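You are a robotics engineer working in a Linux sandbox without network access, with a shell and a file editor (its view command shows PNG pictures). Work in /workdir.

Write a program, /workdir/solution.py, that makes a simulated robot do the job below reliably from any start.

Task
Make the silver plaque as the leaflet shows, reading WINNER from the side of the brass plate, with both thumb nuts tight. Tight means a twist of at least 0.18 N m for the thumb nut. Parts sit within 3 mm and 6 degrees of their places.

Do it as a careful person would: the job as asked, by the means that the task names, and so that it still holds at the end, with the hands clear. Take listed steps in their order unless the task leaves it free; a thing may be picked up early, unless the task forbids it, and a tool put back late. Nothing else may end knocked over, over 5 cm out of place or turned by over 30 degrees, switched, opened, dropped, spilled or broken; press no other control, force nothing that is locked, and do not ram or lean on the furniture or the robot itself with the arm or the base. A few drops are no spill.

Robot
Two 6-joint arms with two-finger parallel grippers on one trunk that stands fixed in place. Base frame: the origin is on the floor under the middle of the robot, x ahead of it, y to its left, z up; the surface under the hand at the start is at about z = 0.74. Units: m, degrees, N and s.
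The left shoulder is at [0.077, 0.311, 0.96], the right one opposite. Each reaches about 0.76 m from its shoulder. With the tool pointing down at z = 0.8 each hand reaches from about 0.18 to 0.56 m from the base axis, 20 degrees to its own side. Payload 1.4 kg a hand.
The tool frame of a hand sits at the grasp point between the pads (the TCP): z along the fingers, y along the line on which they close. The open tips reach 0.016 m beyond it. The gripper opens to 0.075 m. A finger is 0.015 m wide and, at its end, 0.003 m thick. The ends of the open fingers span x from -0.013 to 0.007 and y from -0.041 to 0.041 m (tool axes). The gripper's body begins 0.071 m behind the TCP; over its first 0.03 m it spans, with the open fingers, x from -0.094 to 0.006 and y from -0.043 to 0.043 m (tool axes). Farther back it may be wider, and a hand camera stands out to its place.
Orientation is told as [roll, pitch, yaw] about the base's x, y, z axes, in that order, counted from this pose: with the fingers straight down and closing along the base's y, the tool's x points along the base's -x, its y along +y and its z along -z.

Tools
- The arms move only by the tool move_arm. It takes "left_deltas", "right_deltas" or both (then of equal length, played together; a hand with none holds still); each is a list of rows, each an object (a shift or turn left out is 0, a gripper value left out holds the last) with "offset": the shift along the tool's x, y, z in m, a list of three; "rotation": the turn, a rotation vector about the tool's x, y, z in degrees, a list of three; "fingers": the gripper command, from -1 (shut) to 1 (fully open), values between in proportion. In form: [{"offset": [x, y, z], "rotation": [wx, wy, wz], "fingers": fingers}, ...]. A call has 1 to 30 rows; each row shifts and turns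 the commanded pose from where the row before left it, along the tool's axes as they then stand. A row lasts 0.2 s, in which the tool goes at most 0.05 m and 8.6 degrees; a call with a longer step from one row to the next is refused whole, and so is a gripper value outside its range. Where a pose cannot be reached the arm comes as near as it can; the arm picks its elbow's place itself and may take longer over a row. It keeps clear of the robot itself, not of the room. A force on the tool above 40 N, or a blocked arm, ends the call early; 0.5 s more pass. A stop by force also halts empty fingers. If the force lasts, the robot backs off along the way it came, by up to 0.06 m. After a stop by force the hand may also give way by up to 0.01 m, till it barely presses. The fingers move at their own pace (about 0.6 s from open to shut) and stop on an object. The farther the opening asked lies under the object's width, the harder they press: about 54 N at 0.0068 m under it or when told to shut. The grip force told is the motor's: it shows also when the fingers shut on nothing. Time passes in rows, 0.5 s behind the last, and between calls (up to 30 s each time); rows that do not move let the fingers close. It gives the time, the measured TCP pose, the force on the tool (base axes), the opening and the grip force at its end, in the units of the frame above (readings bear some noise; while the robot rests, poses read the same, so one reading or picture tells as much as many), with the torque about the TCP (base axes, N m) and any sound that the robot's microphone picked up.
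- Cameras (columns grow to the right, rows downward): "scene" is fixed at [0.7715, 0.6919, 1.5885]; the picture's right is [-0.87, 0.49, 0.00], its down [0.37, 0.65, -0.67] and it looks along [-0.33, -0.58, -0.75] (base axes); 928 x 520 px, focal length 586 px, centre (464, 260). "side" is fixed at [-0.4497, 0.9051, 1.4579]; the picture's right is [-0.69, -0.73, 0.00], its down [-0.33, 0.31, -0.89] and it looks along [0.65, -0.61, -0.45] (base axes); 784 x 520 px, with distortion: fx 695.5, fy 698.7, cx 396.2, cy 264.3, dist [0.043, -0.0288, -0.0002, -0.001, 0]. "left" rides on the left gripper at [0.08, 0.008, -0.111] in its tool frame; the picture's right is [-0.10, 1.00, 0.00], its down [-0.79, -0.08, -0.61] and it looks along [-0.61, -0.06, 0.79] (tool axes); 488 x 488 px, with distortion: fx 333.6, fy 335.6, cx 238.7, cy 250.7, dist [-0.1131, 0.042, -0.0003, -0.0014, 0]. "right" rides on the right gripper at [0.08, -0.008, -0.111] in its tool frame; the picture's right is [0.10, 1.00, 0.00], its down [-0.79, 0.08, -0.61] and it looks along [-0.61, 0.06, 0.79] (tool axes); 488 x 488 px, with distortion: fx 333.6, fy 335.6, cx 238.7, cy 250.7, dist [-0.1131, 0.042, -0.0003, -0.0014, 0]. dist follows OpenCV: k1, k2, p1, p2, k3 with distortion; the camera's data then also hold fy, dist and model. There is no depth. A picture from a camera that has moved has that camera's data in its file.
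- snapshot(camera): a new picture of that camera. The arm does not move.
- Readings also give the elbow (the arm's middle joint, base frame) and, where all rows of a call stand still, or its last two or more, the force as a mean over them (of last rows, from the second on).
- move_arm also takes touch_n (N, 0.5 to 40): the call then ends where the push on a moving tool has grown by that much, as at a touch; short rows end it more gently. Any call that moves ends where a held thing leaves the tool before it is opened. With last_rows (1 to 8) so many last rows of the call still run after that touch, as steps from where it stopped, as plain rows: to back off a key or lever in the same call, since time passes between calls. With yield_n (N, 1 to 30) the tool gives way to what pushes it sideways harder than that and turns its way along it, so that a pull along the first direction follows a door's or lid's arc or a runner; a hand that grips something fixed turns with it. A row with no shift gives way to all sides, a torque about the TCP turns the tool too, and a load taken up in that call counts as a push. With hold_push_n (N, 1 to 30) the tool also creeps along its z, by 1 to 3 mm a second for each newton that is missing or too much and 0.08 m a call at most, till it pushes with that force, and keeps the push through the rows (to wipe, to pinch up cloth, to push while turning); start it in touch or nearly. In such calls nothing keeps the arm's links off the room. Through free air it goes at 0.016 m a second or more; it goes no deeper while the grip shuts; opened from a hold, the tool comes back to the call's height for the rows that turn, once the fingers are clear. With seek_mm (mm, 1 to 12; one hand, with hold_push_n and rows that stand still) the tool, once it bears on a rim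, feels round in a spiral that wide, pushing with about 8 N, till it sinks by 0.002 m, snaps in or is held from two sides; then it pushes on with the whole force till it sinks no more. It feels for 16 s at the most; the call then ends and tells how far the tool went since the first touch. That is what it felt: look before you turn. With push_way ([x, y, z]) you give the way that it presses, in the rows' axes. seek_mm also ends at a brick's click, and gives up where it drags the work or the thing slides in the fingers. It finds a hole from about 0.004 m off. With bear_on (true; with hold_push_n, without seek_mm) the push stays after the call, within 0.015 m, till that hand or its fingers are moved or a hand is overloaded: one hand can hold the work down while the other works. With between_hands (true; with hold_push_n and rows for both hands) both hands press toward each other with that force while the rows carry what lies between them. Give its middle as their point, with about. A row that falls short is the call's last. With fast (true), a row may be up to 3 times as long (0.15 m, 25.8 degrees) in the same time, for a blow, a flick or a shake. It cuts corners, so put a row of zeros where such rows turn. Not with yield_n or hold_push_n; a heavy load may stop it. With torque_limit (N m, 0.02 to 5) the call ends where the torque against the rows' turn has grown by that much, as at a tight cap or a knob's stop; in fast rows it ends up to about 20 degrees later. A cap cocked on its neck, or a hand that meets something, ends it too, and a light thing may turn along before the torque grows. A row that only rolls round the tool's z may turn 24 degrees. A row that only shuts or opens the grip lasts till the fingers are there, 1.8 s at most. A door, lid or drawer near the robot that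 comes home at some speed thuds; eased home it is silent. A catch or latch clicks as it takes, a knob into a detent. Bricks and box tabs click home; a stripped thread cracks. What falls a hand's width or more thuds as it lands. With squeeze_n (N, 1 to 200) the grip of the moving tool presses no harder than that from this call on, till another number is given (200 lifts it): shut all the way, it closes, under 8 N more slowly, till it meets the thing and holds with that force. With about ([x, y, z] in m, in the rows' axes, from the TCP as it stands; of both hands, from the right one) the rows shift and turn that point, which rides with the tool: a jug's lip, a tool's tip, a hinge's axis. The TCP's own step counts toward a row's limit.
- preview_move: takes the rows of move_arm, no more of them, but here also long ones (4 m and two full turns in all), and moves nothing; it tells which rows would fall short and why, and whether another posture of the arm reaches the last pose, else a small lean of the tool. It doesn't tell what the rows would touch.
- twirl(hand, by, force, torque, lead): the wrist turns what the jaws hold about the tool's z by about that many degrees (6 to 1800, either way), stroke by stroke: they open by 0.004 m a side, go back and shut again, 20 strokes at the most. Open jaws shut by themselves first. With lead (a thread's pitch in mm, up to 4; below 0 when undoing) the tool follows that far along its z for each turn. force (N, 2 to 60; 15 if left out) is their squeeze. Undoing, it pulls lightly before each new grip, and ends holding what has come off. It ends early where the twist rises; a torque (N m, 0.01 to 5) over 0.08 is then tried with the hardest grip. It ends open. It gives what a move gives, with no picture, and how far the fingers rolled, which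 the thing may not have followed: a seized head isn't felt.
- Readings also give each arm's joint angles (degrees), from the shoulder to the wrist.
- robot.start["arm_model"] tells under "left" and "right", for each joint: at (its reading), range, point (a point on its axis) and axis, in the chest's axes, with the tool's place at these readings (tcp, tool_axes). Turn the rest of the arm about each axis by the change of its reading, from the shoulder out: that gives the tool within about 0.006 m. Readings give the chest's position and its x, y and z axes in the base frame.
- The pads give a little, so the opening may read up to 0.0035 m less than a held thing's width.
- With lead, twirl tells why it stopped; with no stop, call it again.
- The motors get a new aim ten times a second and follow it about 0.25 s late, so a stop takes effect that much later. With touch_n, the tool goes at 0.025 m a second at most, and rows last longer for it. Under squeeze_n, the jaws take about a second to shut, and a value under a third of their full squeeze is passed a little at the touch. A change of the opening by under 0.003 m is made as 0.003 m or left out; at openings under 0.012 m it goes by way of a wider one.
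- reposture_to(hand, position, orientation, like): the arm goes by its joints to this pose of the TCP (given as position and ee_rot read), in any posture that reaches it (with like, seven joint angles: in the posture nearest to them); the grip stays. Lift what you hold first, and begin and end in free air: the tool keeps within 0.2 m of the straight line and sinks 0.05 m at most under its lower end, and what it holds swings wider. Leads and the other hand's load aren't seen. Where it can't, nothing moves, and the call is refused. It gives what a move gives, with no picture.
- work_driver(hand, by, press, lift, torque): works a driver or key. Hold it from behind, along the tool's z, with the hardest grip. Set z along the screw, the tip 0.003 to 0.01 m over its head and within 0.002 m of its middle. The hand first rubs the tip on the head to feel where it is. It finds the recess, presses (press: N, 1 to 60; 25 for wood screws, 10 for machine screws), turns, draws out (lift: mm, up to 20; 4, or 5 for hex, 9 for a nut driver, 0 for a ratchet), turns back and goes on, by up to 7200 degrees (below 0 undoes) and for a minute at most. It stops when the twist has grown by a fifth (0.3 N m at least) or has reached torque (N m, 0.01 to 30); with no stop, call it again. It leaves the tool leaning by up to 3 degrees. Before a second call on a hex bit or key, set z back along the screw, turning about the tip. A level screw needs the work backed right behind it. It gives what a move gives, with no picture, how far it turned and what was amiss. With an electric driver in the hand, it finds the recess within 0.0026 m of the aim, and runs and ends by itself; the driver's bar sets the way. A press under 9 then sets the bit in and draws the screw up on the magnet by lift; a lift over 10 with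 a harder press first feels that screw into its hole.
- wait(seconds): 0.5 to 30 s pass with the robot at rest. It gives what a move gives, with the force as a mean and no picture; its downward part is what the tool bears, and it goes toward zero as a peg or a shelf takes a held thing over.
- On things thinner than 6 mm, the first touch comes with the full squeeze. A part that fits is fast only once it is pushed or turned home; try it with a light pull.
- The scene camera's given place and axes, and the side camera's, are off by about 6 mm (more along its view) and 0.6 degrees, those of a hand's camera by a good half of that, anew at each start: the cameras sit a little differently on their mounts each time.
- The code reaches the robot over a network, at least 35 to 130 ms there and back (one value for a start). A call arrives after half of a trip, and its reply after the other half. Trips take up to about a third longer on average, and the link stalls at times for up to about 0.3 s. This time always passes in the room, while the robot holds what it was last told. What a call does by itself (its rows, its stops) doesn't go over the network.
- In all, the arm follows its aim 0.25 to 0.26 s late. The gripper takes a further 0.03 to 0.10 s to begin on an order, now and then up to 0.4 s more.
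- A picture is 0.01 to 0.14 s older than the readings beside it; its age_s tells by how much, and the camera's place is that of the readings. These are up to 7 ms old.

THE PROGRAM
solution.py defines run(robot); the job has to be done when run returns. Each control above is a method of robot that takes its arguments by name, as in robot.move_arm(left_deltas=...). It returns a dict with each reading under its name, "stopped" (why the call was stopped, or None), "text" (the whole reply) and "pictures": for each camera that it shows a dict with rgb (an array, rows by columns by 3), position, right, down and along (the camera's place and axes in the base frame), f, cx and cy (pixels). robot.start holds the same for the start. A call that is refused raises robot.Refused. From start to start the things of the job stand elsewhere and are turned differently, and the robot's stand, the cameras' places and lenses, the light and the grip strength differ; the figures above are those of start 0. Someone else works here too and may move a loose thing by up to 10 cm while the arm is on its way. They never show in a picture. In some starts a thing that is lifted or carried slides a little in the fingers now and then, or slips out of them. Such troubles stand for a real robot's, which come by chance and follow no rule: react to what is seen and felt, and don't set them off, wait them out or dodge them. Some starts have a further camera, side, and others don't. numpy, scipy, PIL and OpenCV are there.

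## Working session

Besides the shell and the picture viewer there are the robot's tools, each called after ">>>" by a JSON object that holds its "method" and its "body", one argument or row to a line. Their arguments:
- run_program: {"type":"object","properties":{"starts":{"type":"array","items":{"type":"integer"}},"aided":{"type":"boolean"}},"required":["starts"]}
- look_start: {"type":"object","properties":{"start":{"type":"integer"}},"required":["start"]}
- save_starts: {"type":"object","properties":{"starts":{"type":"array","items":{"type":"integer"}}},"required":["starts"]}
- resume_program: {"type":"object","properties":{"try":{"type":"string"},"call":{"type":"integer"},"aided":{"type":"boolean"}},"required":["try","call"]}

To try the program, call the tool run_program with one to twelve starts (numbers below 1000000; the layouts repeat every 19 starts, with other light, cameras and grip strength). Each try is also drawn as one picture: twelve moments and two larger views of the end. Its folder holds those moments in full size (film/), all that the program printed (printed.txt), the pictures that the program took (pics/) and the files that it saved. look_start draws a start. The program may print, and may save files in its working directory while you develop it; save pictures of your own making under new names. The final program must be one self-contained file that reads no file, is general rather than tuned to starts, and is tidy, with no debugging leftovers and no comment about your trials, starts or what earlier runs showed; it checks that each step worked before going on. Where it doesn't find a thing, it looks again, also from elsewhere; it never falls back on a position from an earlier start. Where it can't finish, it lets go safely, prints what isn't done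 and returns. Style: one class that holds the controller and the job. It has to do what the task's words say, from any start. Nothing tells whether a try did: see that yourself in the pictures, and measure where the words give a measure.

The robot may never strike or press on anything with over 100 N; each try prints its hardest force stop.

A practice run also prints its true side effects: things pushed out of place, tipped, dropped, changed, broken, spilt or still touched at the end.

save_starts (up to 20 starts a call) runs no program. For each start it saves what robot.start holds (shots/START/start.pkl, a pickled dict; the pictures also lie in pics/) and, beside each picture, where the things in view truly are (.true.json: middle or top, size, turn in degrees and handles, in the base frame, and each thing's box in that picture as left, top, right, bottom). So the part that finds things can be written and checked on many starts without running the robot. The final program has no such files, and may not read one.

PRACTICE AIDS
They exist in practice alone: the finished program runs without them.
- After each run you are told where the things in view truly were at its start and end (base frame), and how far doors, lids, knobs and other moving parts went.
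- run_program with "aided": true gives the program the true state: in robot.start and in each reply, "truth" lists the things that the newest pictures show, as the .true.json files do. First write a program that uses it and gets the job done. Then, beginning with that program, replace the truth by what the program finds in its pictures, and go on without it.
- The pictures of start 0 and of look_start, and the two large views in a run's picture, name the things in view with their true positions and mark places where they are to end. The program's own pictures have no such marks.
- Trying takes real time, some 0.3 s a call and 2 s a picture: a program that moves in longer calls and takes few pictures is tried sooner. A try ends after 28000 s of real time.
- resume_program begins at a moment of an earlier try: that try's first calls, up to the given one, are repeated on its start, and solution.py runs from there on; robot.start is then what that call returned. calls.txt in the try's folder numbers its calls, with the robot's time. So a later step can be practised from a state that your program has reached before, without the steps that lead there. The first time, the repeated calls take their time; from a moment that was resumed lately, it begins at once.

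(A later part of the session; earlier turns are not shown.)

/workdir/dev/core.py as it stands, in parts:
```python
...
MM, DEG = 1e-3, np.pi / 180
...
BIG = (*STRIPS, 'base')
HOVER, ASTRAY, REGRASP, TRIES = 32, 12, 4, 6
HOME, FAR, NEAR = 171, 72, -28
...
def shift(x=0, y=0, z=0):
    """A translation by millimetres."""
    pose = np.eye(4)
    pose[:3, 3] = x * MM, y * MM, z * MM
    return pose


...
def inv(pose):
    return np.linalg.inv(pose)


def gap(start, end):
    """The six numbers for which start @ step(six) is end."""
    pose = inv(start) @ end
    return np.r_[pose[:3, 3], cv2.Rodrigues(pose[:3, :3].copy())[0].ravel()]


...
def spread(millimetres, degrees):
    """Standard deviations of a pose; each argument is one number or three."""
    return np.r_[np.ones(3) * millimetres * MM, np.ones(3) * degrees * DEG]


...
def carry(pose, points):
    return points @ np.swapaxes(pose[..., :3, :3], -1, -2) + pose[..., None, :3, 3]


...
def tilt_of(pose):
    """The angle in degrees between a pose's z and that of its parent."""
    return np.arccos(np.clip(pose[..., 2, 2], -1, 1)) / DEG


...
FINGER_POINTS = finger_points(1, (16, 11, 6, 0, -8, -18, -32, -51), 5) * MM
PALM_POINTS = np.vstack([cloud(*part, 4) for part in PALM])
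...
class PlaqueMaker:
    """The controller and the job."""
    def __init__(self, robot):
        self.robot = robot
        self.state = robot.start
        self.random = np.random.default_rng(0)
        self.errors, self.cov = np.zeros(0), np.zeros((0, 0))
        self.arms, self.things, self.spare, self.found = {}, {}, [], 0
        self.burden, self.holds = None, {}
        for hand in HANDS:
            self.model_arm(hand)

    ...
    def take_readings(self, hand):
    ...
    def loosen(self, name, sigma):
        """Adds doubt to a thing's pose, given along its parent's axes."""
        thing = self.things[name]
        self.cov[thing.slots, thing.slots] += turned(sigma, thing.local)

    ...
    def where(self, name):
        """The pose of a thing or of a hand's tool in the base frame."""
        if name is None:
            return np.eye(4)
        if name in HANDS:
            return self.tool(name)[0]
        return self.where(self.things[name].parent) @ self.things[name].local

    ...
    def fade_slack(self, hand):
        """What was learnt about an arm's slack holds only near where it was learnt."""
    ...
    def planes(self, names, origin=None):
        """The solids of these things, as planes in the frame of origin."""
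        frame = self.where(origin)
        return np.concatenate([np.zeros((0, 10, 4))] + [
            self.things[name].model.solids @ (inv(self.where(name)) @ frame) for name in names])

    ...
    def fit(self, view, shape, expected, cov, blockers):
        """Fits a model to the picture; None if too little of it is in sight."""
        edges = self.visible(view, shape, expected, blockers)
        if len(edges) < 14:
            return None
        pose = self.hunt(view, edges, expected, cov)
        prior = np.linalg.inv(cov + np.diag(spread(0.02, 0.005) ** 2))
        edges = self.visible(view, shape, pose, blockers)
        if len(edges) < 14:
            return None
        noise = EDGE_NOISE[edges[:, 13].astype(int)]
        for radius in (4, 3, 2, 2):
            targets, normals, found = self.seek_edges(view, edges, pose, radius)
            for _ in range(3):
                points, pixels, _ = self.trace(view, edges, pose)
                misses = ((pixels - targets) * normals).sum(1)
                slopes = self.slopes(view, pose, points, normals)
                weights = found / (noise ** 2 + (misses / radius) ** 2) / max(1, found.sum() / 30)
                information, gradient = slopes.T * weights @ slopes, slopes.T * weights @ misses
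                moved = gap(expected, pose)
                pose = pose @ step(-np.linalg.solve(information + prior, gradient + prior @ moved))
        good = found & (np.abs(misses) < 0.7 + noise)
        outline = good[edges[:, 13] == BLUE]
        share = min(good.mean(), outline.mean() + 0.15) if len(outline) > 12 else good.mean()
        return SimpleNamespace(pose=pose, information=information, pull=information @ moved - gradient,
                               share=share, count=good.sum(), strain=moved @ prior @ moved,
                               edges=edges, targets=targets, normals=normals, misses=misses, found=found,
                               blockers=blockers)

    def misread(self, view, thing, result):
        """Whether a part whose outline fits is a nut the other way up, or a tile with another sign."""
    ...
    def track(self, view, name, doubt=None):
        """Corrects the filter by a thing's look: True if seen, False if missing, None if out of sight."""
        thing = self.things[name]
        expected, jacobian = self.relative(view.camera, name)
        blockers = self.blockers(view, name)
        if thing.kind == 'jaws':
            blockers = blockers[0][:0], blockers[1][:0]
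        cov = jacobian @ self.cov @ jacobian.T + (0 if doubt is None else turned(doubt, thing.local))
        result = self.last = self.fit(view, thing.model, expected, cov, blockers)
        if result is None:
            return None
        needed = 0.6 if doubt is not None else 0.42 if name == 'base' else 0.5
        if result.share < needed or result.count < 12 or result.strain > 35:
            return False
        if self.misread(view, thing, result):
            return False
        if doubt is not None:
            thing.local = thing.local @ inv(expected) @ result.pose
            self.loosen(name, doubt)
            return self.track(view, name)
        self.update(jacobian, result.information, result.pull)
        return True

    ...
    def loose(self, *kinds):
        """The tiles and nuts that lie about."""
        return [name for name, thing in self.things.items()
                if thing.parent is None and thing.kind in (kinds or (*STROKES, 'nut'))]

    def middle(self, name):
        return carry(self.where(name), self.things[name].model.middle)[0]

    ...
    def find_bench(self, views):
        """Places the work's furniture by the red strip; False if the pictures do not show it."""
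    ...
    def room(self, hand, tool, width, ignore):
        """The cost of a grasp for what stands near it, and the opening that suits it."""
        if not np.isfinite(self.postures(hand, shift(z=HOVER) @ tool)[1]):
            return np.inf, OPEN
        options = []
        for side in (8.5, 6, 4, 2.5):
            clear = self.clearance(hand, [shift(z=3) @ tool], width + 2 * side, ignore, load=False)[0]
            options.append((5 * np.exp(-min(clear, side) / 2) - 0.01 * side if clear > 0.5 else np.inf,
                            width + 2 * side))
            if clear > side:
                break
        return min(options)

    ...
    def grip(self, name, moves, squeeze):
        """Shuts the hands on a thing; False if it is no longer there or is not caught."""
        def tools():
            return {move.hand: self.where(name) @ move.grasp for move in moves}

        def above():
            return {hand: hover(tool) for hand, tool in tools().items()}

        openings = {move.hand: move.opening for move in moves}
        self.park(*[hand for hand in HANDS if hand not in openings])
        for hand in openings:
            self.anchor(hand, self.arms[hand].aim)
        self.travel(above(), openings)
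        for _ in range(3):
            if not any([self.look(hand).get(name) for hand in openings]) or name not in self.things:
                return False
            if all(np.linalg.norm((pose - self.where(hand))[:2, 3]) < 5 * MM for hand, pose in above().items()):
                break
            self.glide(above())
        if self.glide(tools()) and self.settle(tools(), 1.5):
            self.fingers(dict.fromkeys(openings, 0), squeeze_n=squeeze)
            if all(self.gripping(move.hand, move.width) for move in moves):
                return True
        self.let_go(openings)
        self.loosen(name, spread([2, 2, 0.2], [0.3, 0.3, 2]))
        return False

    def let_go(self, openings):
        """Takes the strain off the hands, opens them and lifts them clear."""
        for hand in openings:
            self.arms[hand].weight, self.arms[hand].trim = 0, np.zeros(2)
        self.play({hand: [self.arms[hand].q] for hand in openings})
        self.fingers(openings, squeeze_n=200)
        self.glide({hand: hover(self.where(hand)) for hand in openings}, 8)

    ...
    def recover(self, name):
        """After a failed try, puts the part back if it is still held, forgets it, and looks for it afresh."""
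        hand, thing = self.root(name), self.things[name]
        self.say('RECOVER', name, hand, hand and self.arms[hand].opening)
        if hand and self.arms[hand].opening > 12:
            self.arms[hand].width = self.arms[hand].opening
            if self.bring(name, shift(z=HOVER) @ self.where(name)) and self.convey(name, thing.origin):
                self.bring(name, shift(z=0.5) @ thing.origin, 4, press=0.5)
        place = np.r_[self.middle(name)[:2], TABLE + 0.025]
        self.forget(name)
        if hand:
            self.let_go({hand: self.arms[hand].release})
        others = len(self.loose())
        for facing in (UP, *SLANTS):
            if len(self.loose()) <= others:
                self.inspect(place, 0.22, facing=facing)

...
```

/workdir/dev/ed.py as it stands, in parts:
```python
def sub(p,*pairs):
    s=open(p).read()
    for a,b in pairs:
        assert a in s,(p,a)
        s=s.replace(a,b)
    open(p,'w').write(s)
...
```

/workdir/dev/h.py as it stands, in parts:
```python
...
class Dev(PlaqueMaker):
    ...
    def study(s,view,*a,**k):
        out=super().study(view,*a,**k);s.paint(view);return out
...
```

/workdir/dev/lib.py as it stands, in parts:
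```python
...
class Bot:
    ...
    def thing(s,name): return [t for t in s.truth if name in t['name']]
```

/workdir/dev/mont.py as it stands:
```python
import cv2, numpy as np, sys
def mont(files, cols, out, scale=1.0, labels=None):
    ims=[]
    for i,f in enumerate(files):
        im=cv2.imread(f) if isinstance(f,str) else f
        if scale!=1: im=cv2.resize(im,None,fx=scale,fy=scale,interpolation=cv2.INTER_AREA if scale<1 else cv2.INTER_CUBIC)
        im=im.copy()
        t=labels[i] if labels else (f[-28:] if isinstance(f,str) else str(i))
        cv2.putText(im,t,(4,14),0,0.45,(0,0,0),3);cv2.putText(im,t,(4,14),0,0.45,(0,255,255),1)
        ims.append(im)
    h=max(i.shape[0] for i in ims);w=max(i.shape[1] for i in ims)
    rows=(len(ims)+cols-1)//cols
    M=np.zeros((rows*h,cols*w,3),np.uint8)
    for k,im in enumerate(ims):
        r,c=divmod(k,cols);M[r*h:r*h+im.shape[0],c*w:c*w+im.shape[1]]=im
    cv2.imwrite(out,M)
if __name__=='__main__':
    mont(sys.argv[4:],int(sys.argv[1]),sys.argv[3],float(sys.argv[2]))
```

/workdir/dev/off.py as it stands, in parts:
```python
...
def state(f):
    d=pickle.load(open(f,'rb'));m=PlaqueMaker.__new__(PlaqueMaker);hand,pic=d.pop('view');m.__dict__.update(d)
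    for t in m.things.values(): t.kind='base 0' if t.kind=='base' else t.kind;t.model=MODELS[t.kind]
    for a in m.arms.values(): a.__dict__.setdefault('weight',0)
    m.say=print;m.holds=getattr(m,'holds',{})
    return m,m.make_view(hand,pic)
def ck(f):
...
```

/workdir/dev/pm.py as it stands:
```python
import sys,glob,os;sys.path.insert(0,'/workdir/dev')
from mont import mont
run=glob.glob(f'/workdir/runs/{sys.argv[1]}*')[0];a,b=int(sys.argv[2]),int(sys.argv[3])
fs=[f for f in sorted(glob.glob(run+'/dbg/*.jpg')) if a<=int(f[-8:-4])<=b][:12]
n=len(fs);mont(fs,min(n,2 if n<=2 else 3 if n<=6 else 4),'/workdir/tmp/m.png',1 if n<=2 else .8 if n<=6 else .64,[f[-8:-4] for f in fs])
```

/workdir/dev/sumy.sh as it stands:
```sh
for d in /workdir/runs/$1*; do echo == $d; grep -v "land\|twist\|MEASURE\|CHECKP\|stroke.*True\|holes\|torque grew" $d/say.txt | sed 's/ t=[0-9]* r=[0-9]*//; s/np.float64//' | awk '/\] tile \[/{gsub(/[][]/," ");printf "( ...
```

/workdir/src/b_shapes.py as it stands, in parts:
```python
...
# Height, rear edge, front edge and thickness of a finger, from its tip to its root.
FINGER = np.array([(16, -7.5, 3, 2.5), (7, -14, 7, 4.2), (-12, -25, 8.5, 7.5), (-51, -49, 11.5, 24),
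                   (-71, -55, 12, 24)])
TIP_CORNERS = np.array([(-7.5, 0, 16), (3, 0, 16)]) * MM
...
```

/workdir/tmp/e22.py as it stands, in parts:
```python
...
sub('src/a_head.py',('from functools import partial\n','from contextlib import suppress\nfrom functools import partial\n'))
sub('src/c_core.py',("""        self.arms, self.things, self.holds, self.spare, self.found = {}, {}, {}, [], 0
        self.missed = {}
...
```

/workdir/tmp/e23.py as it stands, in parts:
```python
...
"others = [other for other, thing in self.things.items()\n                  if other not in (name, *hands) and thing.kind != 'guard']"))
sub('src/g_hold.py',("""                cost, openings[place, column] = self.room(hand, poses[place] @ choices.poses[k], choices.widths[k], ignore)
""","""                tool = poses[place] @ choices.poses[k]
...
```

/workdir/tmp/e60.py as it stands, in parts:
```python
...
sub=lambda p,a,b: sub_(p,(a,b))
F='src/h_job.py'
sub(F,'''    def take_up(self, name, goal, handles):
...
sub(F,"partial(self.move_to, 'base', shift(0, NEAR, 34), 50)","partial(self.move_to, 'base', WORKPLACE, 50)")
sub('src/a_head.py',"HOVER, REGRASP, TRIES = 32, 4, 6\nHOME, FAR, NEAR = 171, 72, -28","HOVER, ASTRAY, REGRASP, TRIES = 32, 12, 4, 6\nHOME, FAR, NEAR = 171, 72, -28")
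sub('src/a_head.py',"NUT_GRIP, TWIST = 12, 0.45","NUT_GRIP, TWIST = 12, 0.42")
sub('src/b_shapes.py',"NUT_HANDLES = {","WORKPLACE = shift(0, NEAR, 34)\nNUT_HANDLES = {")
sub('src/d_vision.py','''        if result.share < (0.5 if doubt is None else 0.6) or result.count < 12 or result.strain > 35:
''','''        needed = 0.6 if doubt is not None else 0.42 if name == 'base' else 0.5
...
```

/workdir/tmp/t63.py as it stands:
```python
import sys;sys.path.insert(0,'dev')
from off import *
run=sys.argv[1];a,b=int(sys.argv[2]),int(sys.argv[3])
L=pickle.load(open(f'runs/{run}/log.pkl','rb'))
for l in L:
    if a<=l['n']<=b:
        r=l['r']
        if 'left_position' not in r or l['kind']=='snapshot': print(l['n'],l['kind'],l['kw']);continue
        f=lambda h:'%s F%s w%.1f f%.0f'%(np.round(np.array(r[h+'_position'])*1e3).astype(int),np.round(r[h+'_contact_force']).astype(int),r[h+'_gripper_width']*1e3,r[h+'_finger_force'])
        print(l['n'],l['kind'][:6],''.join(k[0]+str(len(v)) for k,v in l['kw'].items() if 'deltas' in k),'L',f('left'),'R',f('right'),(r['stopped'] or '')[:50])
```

View /workdir/tmp/m1.png

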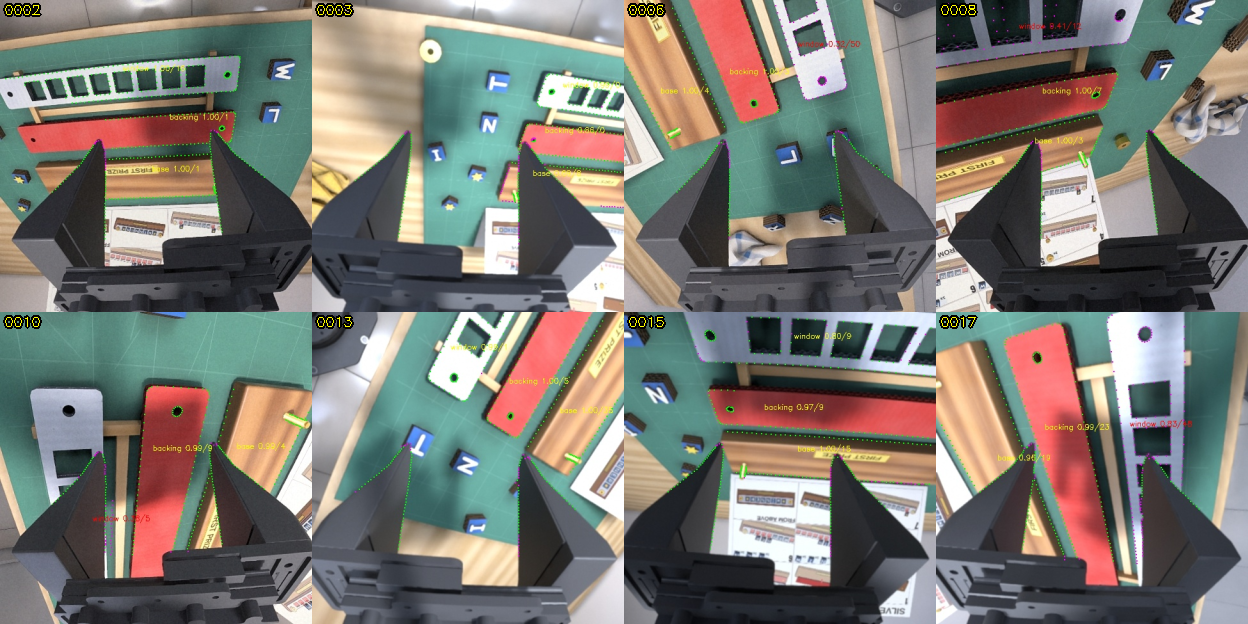

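View /workdir/tmp/m.png

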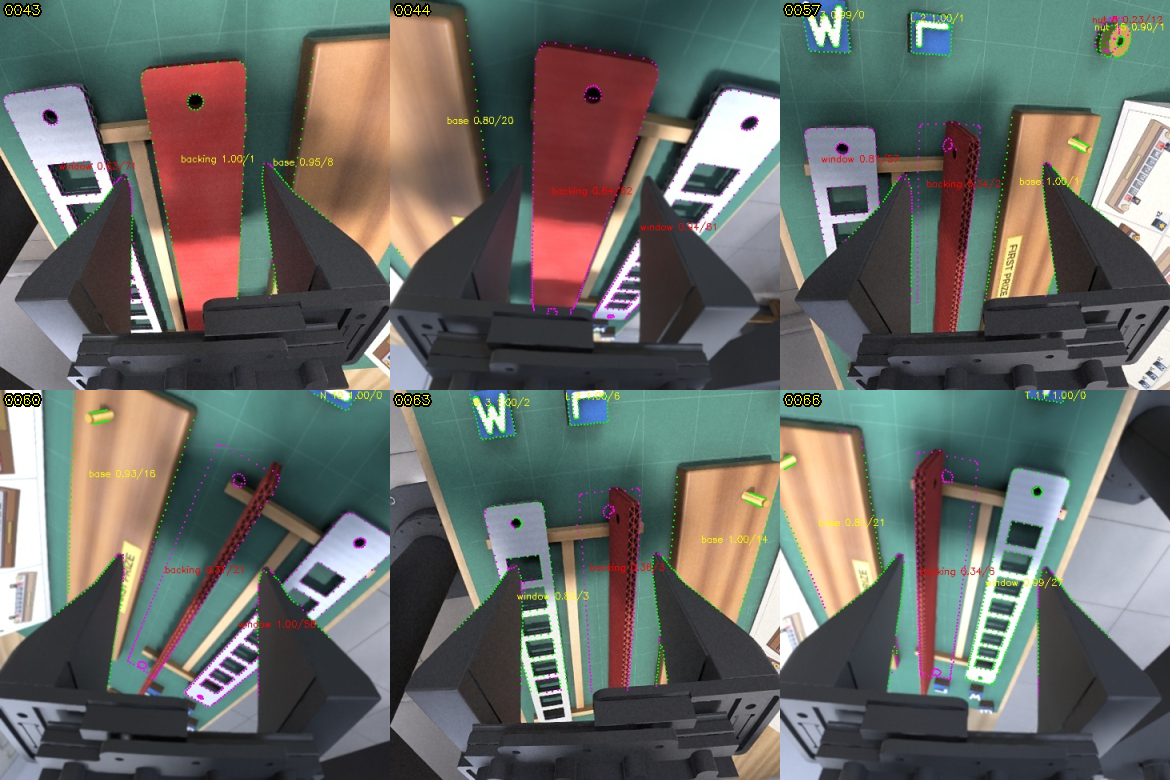

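```bash
cd /workdir; cat > dev/cal.py <<'E'
"""offline calibration on stored shots"""
import sys;sys.path.insert(0,'/workdir/dev')
from off import *
def runs():
    out=[]
    for d in sorted(glob.glob('/workdir/runs/0*')):
        if glob.glob(d+'/dbg/0002.pkl') and glob.glob(d+'/dbg/0017.pkl') and d.split('/')[-1][:3]>='012': out.append(d.split('/')[-1])
    return out
def load(run):
    fs=sorted(glob.glob(f'/workdir/runs/{run}/dbg/*.pkl'))[:8]
    m,_=state(fs[0]);shots=[]
    for f in fs:
        k,v=state(f);v.n=int(f[-8:-4]);shots.append((v,k.state,k.arms[v.hand].aim))
    m.say=lambda *a:None
    return m,shots
def loud(m,log):
    def track(view,name,doubt=None):
        ok=PlaqueMaker.track(m,view,name,doubt);r=m.last
        if 'jaws' not in name or ok is False: log.append((view.n,name,doubt is not None,ok,r and r.share,r and r.strain))
        return ok
    m.track=track
def show(log):
    n=None
    for e in log:
        if e[0]!=n: print('\n  %2d'%e[0],end=' ');n=e[0]
        print('%s%s%s'%(e[1][:3],'*'*e[2],'()' if e[3] is None else '%s%.2f/%.0f'%('+' if e[3] else '-!',e[4],e[5])),end=' ')
    print()
E
cat > tmp/t64.py <<'E'
import sys;sys.path.insert(0,'dev')
from cal import *
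print(len(runs()),runs())
for run in sys.argv[1:]:
    m,shots=load(run);log=[];loud(m,log);print(run)
    m.find_bench([s[0] for s in shots[:2]]);prior=m.cov.copy();print(m.where('bench')[:3,3])
    for k in range(3):
        m.cov[:]=prior
        for view,m.state,m.arms[view.hand].aim in shots:
            m.take_readings(view.hand);m.fade_slack(view.hand);m.study(view,False)
        print([(n,gap(np.eye(4),m.things[n].local)/spread(1,1)) for n in BIG],m.where('bench')[:3,3])
        show(log);log.clear()
E
timeout 300 python tmp/t64.py 032_start206
```

```text
40 ['016_start2', '017_start2', '017_start5', '018_start27', '018_start5', '020_start17', '020_start5', '021_start21', '021_start26', '023_start102', '023_start103', '023_start104', '023_start105', '023_start106', '023_start107', '024_start14', '024_start8', '025_start6', '026_start112', '026_start122', '028_start118', '028_start124', '028_start131', '028_start141', '029_start109', '029_start117', '029_start143', '029_start160', '030_start113', '030_start115', '030_start128', '030_start179', '032_start200', '032_start201', '032_start202', '032_start203', '032_start204', '032_start205', '032_start206', '032_start207']
032_start206
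[0.4  0.13 0.75]
[('backing', array([ 0.32, 42.92, 11.59,  0.04,  0.01, -0.05])), ('window', array([  0.01, -43.21,   7.95,   0.86,  -1.05,  -0.55])), ('base', array([  0.5 , 171.42,  24.13,  -0.  ,  -0.01,   0.05]))] [0.41 0.12 0.75]

   2 bac+1.00/2 win+1.00/3 bas+1.00/1 
   3 bac+0.88/1 win-!0.99/46 bas+0.63/10 win+0.98/1 win*+0.98/1 
   6 bac+1.00/2 win-!0.09/46 bas+1.00/9 win*-!0.99/88 
   8 bac+1.00/6 win+0.61/17 bas+1.00/1 
  10 bac+0.99/5 win-!0.00/0 bas+0.99/4 win*-!0.41/28 
  13 bac+1.00/17 win-!0.99/43 bas+1.00/26 win+0.99/0 win*+0.99/0 
  15 bac+1.00/12 win+0.98/21 bas+0.92/12 
  17 bac+0.99/6 win-!0.95/53 bas+0.96/3 win+0.98/1 win*+0.98/1 
[('backing', array([ 1.24, 43.74, 11.08,  0.04, -0.04, -0.21])), ('window', array([  0.03, -41.46,   6.11,   1.14,  -1.36,  -1.06])), ('base', array([  4.08, 172.08,  23.89,  -0.07,  -0.1 ,  -0.14]))] [0.41 0.13 0.75]

   2 bac+1.00/1 win+1.00/12 bas+1.00/1 
   3 bac+0.88/0 win-!0.94/48 bas+0.68/9 win+0.98/0 win*+0.98/0 
   6 bac+1.00/3 win-!0.05/23 bas+1.00/3 win*-!0.32/44 
   8 bac+1.00/7 win+0.53/11 bas+1.00/3 
  10 bac+0.99/7 win-!0.11/6 bas+0.99/6 win*-!0.11/9 
  13 bac+1.00/14 win-!0.96/188 bas-!1.00/36 win+0.99/0 win*+0.99/0 bas+1.00/0 bas*+1.00/0 
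  15 bac+0.97/12 win-!1.00/41 bas+1.00/5 win+1.00/6 win*+1.00/6 
  17 bac+0.99/16 win-!0.94/100 bas+0.96/7 win+0.98/1 win*+0.98/1 
[('backing', array([ 2.85, 44.41, 10.61,  0.03, -0.07, -0.56])), ('window', array([  2.46, -34.99,  -0.34,   2.17,  -1.96,  -2.12])), ('base', array([  6.76, 172.36,  24.05,   0.02,  -0.19,  -0.53]))] [0.41 0.13 0.75]

   2 bac+1.00/1 win+1.00/16 bas+1.00/1 
   3 bac+0.88/0 win-!0.92/49 bas+0.69/6 win+0.99/0 win*+0.99/0 
   6 bac+1.00/3 win() bas+1.00/6 
   8 bac+0.99/9 win() bas+1.00/5 
  10 bac+0.99/9 win-!0.43/6 bas+0.99/7 win*-!0.00/0 
  13 bac+1.00/4 win-!0.97/126 bas-!1.00/42 win+0.99/0 win*+0.99/0 bas+1.00/0 bas*+1.00/0 
  15 bac+0.97/9 win-!0.94/174 bas+1.00/3 win+0.96/10 win*+0.96/10 
  17 bac+0.98/35 win-!0.89/220 bas+0.96/14 win*-!0.96/48 
```

```bash
cd /workdir; sh dev/sumy.sh 032_start205 | sed -n 7,60p | cut -c1-150; python tmp/t63.py 032_start205 222 240; python dev/pm.py 032_start205 228 262
```

```text
[147] moved base [-0.2 -1.7 -0.2 -1.4 0.1 0.1]
[147] fetch nut 5 [585. 441. 763.4] tilt 1 ('left', False, 4.9, (44.0))
[158] unseen in hand {'base'}
[163] fetch nut 5 [417.1 392.8 763.5] tilt 0 ('left', True, 0.0, (44.0))
[172] STOPPED stopped in row 6 (left hand): the held thing left the tool; the commanded pose is now the measured one
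[173] RECOVER nut 5 left 0.0
[183] relocate base 8 2
[183] fetch nut 13 [469.2 404. 757.3] tilt 179 ('left', False, 17.8, (44.0))
[194] unseen in hand {'base'}
[199] fetch nut 13 [418.2 418.1 757.6] tilt 180 ('left', False, 17.8, (44.0))
[207] unseen in hand {'base'}
[212] fetch nut 13 [416.1 418.2 757.5] tilt 180 ('left', False, 14.6, (44.0))
[221] unseen in hand {'base'}
[226] fetch nut 13 [ 372.9 -240.7 762.8] tilt 90 ('right', False, 6.3, (44.0))
[239] RECOVER nut 13 None None
[247] relocate base 8 2
[247] fetch nut 14 [ 373.7 -242.8 765.3] tilt 87 ('right', False, 5.8, (44.0))
[260] RECOVER nut 14 None None
[268] relocate base 8 2
[268] fetch nut 15 [ 373.5 -241.5 762.3] tilt 90 ('right', False, 6.4, (44.0))
[281] RECOVER nut 15 None None
[291] relocate base 8 2
[291] fetch nut 16 [ 373.3 -241.6 762. ] tilt 89 ('right', False, 6.2, (44.0))
[303] RECOVER nut 16 None None
[311] relocate base 8 2
[311] fetch nut 17 [ 374. -242. 761.6] tilt 90 ('right', False, 6.3, (44.0))
[323] RECOVER nut 17 None None
[331] relocate base 8 2
[332] END
222 move_a l9 L [ 374 -242  764] F[-3  5  1] w25.5 f28 R [ 255 -466  949] F[ 1 -1  1] w74.5 f0 
223 move_a l1 L [ 373 -242  765] F[ 1 -2  0] w25.5 f28 R [ 255 -466  949] F[1 0 1] w74.5 f0 
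224 move_a l1 L [ 373 -242  765] F[ 0 -1  0] w44.5 f0 R [ 255 -466  949] F[1 1 0] w74.5 f0 
225 move_a l5 L [ 372 -240  790] F[ 0 -1 -2] w44.5 f0 R [ 255 -466  949] F[ 1 -1  0] w74.5 f0 
226 snapshot {'camera': 'left'}
227 move_a l29 L [285 431 951] F[0 0 0] w44.5 f0 R [ 254 -466  949] F[1 0 0] w74.5 f0 
228 repost  L [285 431 951] F[2 0 1] w44.5 f0 R [ 254 -466  949] F[ 2 -1  0] w74.5 f0 
229 move_a r18 L [284 431 951] F[1 1 0] w44.5 f0 R [ 371 -258  801] F[-6  0  2] w43.5 f0 
230 snapshot {'camera': 'right'}
231 move_a r7 L [284 431 951] F[1 0 0] w44.5 f0 R [ 370 -260  774] F[2 0 5] w43.5 f0 
232 move_a r3 L [284 431 951] F[2 0 0] w44.5 f0 R [ 369 -258  774] F[ 2 -2  6] w43.5 f0 
233 move_a r3 L [284 431 951] F[ 2  0 -1] w44.5 f0 R [ 370 -259  774] F[ 0 -1  8] w43.5 f0 
234 move_a r3 L [284 431 951] F[1 0 0] w44.5 f0 R [ 370 -258  774] F[ 1 -1  8] w43.5 f0 
235 move_a r3 L [284 431 951] F[1 1 0] w44.5 f0 R [ 370 -259  774] F[-1 -1  6] w43.5 f0 
236 move_a r3 L [284 431 951] F[1 0 0] w44.5 f0 R [ 370 -258  774] F[ 2 -2  6] w43.5 f0 
237 move_a r1 L [284 432 951] F[1 0 0] w44.5 f0 R [ 370 -259  776] F[ 2 -1  0] w43.5 f0 
238 move_a r1 L [284 432 951] F[ 1  1 -1] w44.5 f0 R [ 370 -259  776] F[ 0 -1  1] w43.5 f0 
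239 move_a r5 L [284 432 951] F[1 0 0] w44.5 f0 R [ 372 -259  810] F[ 0  0 -2] w43.5 f0 
240 move_a r7 L [284 431 951] F[ 2 -1  0] w44.5 f0 R [ 358 -319  837] F[ 3 -1  0] w74.5 f0 
```

View /workdir/tmp/m.png

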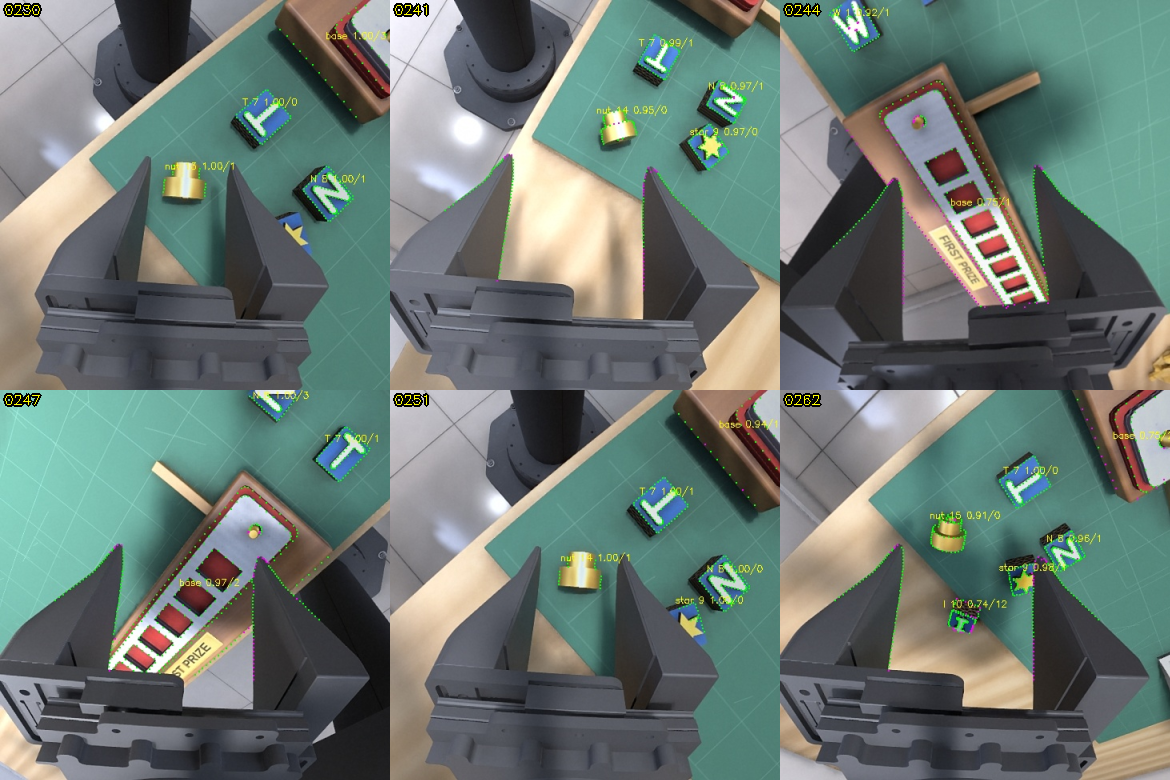

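```bash
cd /workdir; cat > tmp/t65.py <<'E'
import sys;sys.path.insert(0,'dev')
from off import *
m,v=state('runs/032_start205/dbg/0230.pkl');m.study(v,False)
for n in m.loose(): print(n,m.middle(n)/MM,'tilt %.0f'%tilt_of(m.where(n)))
L={l['n']:l for l in pickle.load(open('runs/032_start205/log.pkl','rb'))}
h='right'
for n in (231,234):
    m.state=L[n]['r'];m.arms[h].aim=L[n]['aim'][h];m.take_readings(h);T=m.where(h)
    print(n,T[:3,3]/MM,'z',T[:3,2],'x',T[:3,0],'y',T[:3,1],'F',m.state['right_contact_force'],m.state['right_torque'])
    f=FINGER_POINTS+[0,22*MM,0];P=carry(T,np.vstack([f,f*[1,-1,1],PALM_POINTS]));own=np.vstack([f,f*[1,-1,1],PALM_POINTS])
    for o in [*m.loose(),'mat','base']:
        d=(m.planes([o])@np.c_[P,np.ones(len(P))].T).max(1).min(0)
        if d.min()<.015: print('   ',o,'%.1f'%(d.min()/MM),own[d.argmin()]/MM,P[d.argmin()]/MM)
E
timeout 100 python tmp/t65.py; python dev/pm.py 032_start205 259 268 >/dev/null; ls runs/032_start205/film | head -20
```

```text
W 1 [358.03 330.49 759.13] tilt 0
L 2 [427.92 332.53 759.08] tilt 0
R 3 [485.01 367.14 759.02] tilt 0
N 4 [634.38 435.3  758.64] tilt 1
E 6 [632.19 333.15 758.89] tilt 1
T 7 [ 371.56 -169.25  759.34] tilt 0
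N 8 [ 441.75 -167.25  759.09] tilt 0
star 9 [ 446.96 -210.26  759.19] tilt 0
I 10 [ 457.56 -285.49  756.46] tilt 24
nut 11 [ 648.04 -249.66  762.84] tilt 1
star 12 [ 655.56 -173.23  758.94] tilt 0
nut 13 [ 372.74 -241.    762.57] tilt 88
231 [ 374.75 -243.16  777.56] z [-0.44  0.44 -0.78] x [-0.55  0.56  0.62] y [ 0.71  0.7  -0.  ] F [1.6, 0.4, 5.3] [-0.34, -0.51, 0.05]
    I 10 11.7 [-49.  46. -51.] [ 456.71 -260.87  786.85]
    nut 13 7.5 [-4.88 22.   16.  ] [ 386.1  -223.41  761.91]
    mat 11.3 [-7.5 24.5 16. ] [ 389.32 -223.13  760.27]
234 [ 374.54 -242.57  777.66] z [-0.44  0.44 -0.78] x [-0.55  0.56  0.62] y [ 0.71  0.7  -0.  ] F [0.8, -0.7, 7.6] [-0.37, -0.55, -0.08]
    I 10 12.1 [-49.  46. -51.] [ 456.47 -260.42  786.95]
    nut 13 7.6 [ -4.88 -22.    16.  ] [ 354.49 -253.64  762.19]
    mat 11.4 [-7.5 24.5 16. ] [ 389.14 -222.57  760.37]
00_0s.png
01_28s.png
02_59s.png
03_85s.png
04_112s.png
05_144s.png
06_188s.png
07_240s.png
08_312s.png
09_396s.png
10_493s.png
11_609s.png
```

```bash
cd /workdir; python - <<'E'
import cv2,numpy as np
a=cv2.imread('runs/032_start205/film/09_396s.png');print(a.shape)
b=cv2.imread('start0/pics/000_side.png');c=cv2.imread('start0/pics/000_scene.png');print(b.shape,c.shape)
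cv2.imwrite('tmp/m.png',np.vstack([cv2.resize(a,(1400,int(1400*a.shape[0]/a.shape[1]))),cv2.resize(c,(1400,784))[:500]]))
E
```

```text
(400, 640, 3)
(520, 784, 3) (520, 928, 3)
```

View /workdir/tmp/m.png

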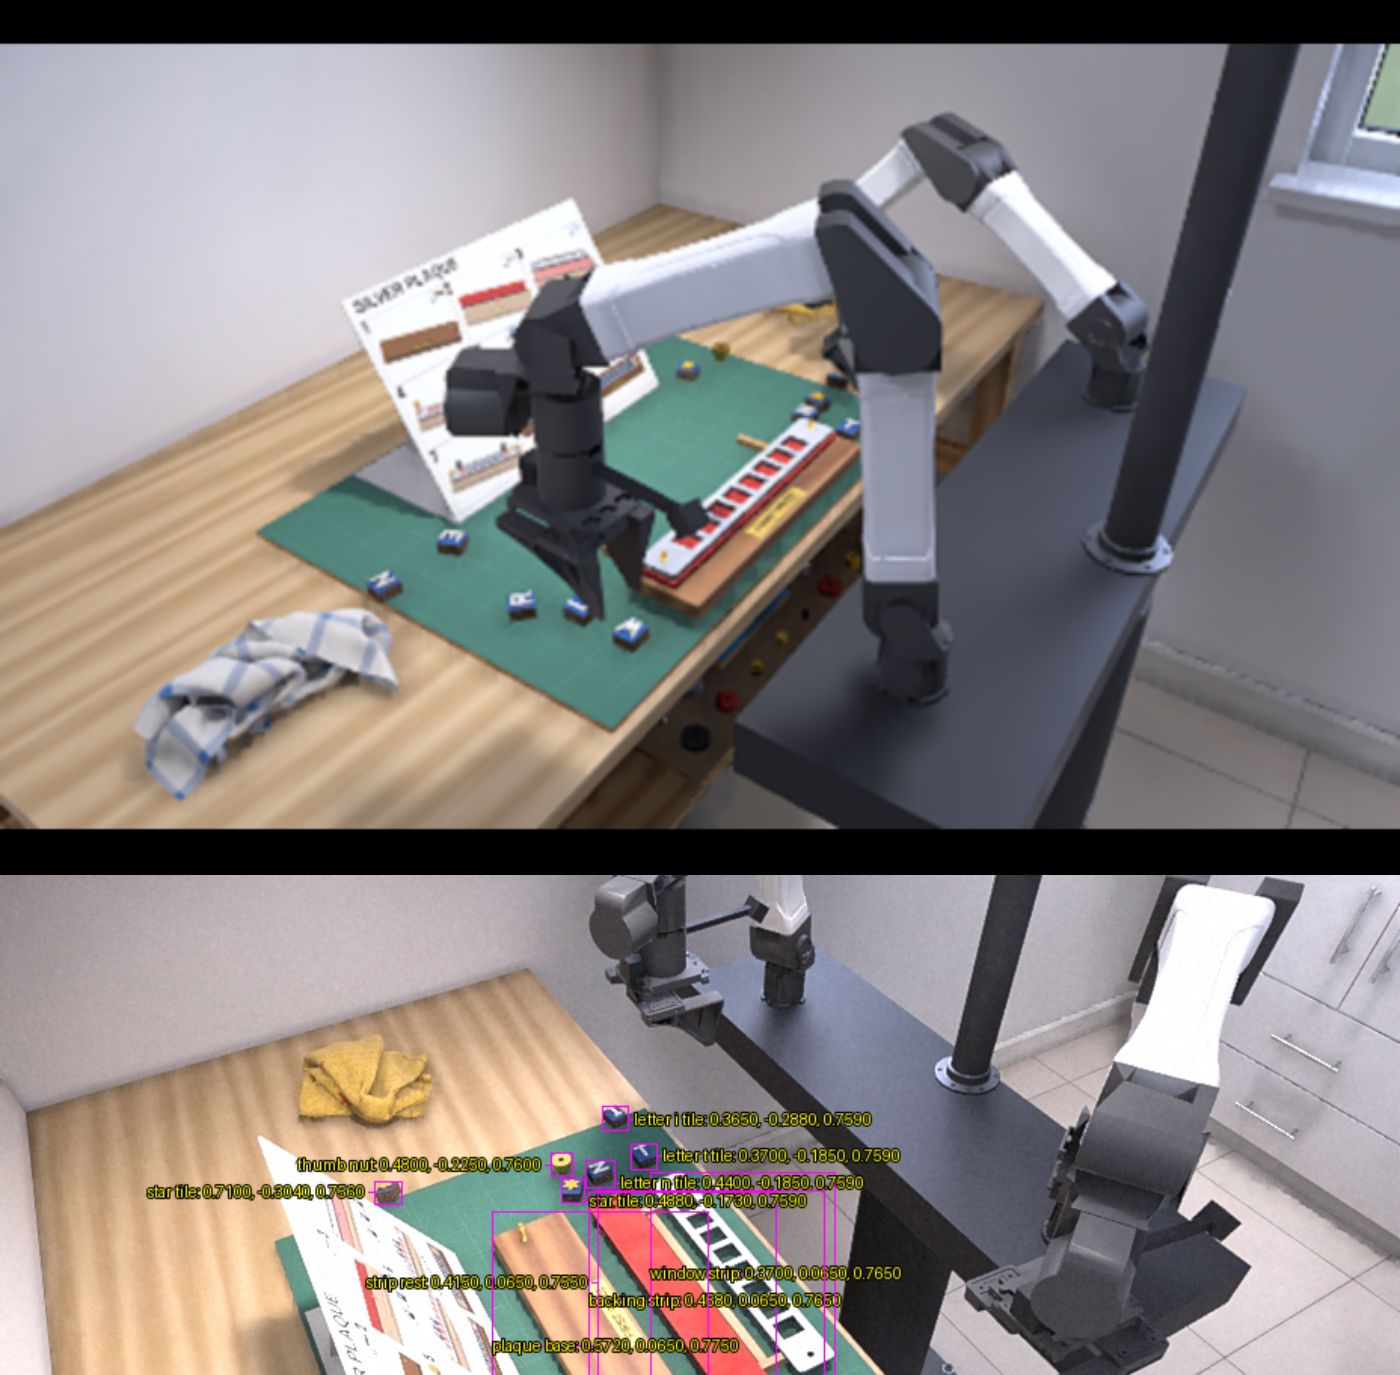

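```bash
cd /workdir; cp dev/core.py tmp/core_032.py; cp -r src tmp/src_032; cat > tmp/e61.py <<'E'
import sys;sys.path.insert(0,'dev')
from ed import *
sub('src/d_vision.py',('''        if self.misread(view, thing, result):
            return False
        if doubt is not None:
            thing.local = thing.local @ inv(expected) @ result.pose
            self.loosen(name, doubt)
            return self.track(view, name)
''','''        # Only its ends tell where a long thing is lengthwise: the windows all look alike.
        if self.misread(view, thing, result) or (name in BIG and cov[0, 0] > (6 * MM) ** 2 and result.ends < 0.6):
            return False
        if doubt is not None:
            self.loosen(name, doubt)
'''),
('''        return SimpleNamespace(pose=pose, information=information, pull=information @ moved - gradient,
                               share=share, count=good.sum(), strain=moved @ prior @ moved,
''','''        ends = good[(np.abs(edges[:, 0]) > 0.15) & (np.abs(edges[:, 3]) < 0.9)]
        return SimpleNamespace(pose=pose, information=information, pull=information @ moved - gradient,
                               share=share, count=good.sum(), strain=moved @ prior @ moved,
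                               ends=ends.sum() / max(len(ends), 12),
'''))
sub('src/b_shapes.py',("(-12, -25, 8.5, 7.5), (-51, -49, 11.5, 24),\n                   (-71, -55, 12, 24)","(-12, -25, 8.5, 7.5), (-51, -70, 11.5, 24),\n                   (-71, -90, 12, 24)"))
sub('src/c_core.py',("self.burden, self.holds = None, {}","self.burden, self.holds, self.shunned = None, {}, []"))
sub('src/g_hold.py',('''        """The cost of a grasp for what stands near it, and the opening that suits it."""
''','''        """The cost of a grasp for what stands near it and for like ones that failed, and the opening that suits it."""
'''),
('''        options = []
        for side''','''        options, failed = [], sum(np.linalg.norm(gap(tool, pose) / spread(20, 20)) < 1 for pose in self.shunned)
        for side'''),
('''5 * np.exp(-min(clear, side) / 2) - 0.01 * side if clear > 0.5 else np.inf,
''','''4 * failed + 5 * np.exp(-min(clear, side) / 2) - 0.01 * side if clear > 0.5 else np.inf,
'''),
('''        self.let_go(openings)
        self.loosen(name''','''        self.shunned += tools().values()
        self.let_go(openings)
        self.loosen(name'''))
sub('src/h_job.py',('''            self.arms[hand].width = self.arms[hand].opening
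''','''            self.shunned.append(self.where(hand))
            self.arms[hand].width = self.arms[hand].opening
'''))
sub('src/a_head.py',("32, 12, 4, 6","32, 12, 4, 8"))
sub('dev/off.py',("m.say=print;m.holds","m.shunned=getattr(m,'shunned',[]);m.say=print;m.holds"),("    m.say=print\n    return m","    m.say=print;m.shunned=getattr(m,'shunned',[])\n    return m"))
E
python tmp/e61.py; sh dev/build.sh; cat > tmp/t66.py <<'E'
"""calibration statistics: t66 seeds part"""
import sys;sys.path.insert(0,'dev')
from cal import *
seeds=eval(sys.argv[1]);R=runs()[int(sys.argv[2])::2] if sys.argv[2].isdigit() and len(sys.argv[2])==1 else sys.argv[2:]
for run in R:
  line=[]
  for seed in seeds:
    m,shots=load(run);log=[];loud(m,log);m.random=np.random.default_rng(seed)
    if not m.find_bench([s[0] for s in shots[:2]]): line.append('nobench');continue
    prior=m.cov.copy()
    for k in range(3):
        m.cov[:]=prior;log.clear()
        for view,m.state,m.arms[view.hand].aim in shots:
            m.take_readings(view.hand);m.fade_slack(view.hand);m.study(view,False)
        if k==0: first=sum(e[3] is False for e in log)
    ok=[e for e in log if e[3]];dev=max(np.abs(gap(shift(0,y,z),m.things[n].local)[:3]).max()/MM for n,y,z in(('window',-45,12),('backing',43,12),('base',171,24)))
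    line.append('%d/%d min%.2f st%.0f d%.1f'%(first,sum(e[3] is False for e in log),min(e[4] for e in ok),np.mean([e[5] for e in ok]),dev))
  print(run,' | '.join(line),flush=True)
E
(timeout 560 python tmp/t66.py "(0,)" 0 > tmp/o0.txt 2>&1 &  timeout 560 python tmp/t66.py "(0,)" 1 > tmp/o1.txt 2>&1; wait); sort tmp/o0.txt tmp/o1.txt
```

```text
016_start2 0/0 min0.96 st3 d0.4
017_start2 0/0 min0.94 st2 d0.2
017_start5 1/0 min0.71 st5 d0.5
018_start27 0/0 min0.96 st2 d0.3
018_start5 0/0 min0.87 st4 d0.5
020_start17 4/0 min0.90 st6 d0.4
020_start5 0/0 min0.83 st5 d0.6
021_start21 0/0 min0.98 st5 d0.4
021_start26 0/0 min0.97 st2 d0.2
023_start102 0/0 min0.97 st3 d0.2
023_start103 0/0 min0.95 st2 d0.5
023_start104 0/0 min0.90 st4 d0.3
023_start105 0/0 min0.97 st5 d0.4
023_start106 0/0 min0.97 st3 d0.3
023_start107 1/2 min0.94 st3 d1.0
024_start14 0/0 min0.82 st3 d0.7
024_start8 0/0 min0.96 st2 d0.2
025_start6 1/0 min0.89 st8 d0.5
026_start112 3/1 min0.93 st6 d5.5
026_start122 0/0 min0.71 st3 d0.2
028_start118 0/0 min0.74 st3 d0.6
028_start124 0/0 min0.60 st5 d0.8
028_start131 0/0 min0.84 st6 d0.5
028_start141 0/0 min0.96 st3 d0.2
029_start109 0/0 min0.88 st5 d0.8
029_start117 1/2 min0.83 st5 d0.5
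029_start143 0/0 min0.86 st3 d0.3
029_start160 0/0 min0.95 st3 d0.4
030_start113 0/0 min0.97 st5 d0.2
030_start115 0/0 min0.94 st6 d0.8
030_start128 0/0 min0.69 st4 d0.6
030_start179 0/0 min0.95 st4 d0.4
032_start200 0/0 min0.93 st4 d0.7
032_start201 0/0 min0.93 st3 d0.4
032_start202 1/2 min0.96 st3 d0.7
032_start203 3/0 min0.65 st5 d3.6
032_start204 0/0 min0.53 st4 d0.4
032_start205 0/0 min0.97 st3 d0.3
032_start206 3/2 min0.62 st5 d0.5
032_start207 0/0 min0.93 st4 d0.5
```

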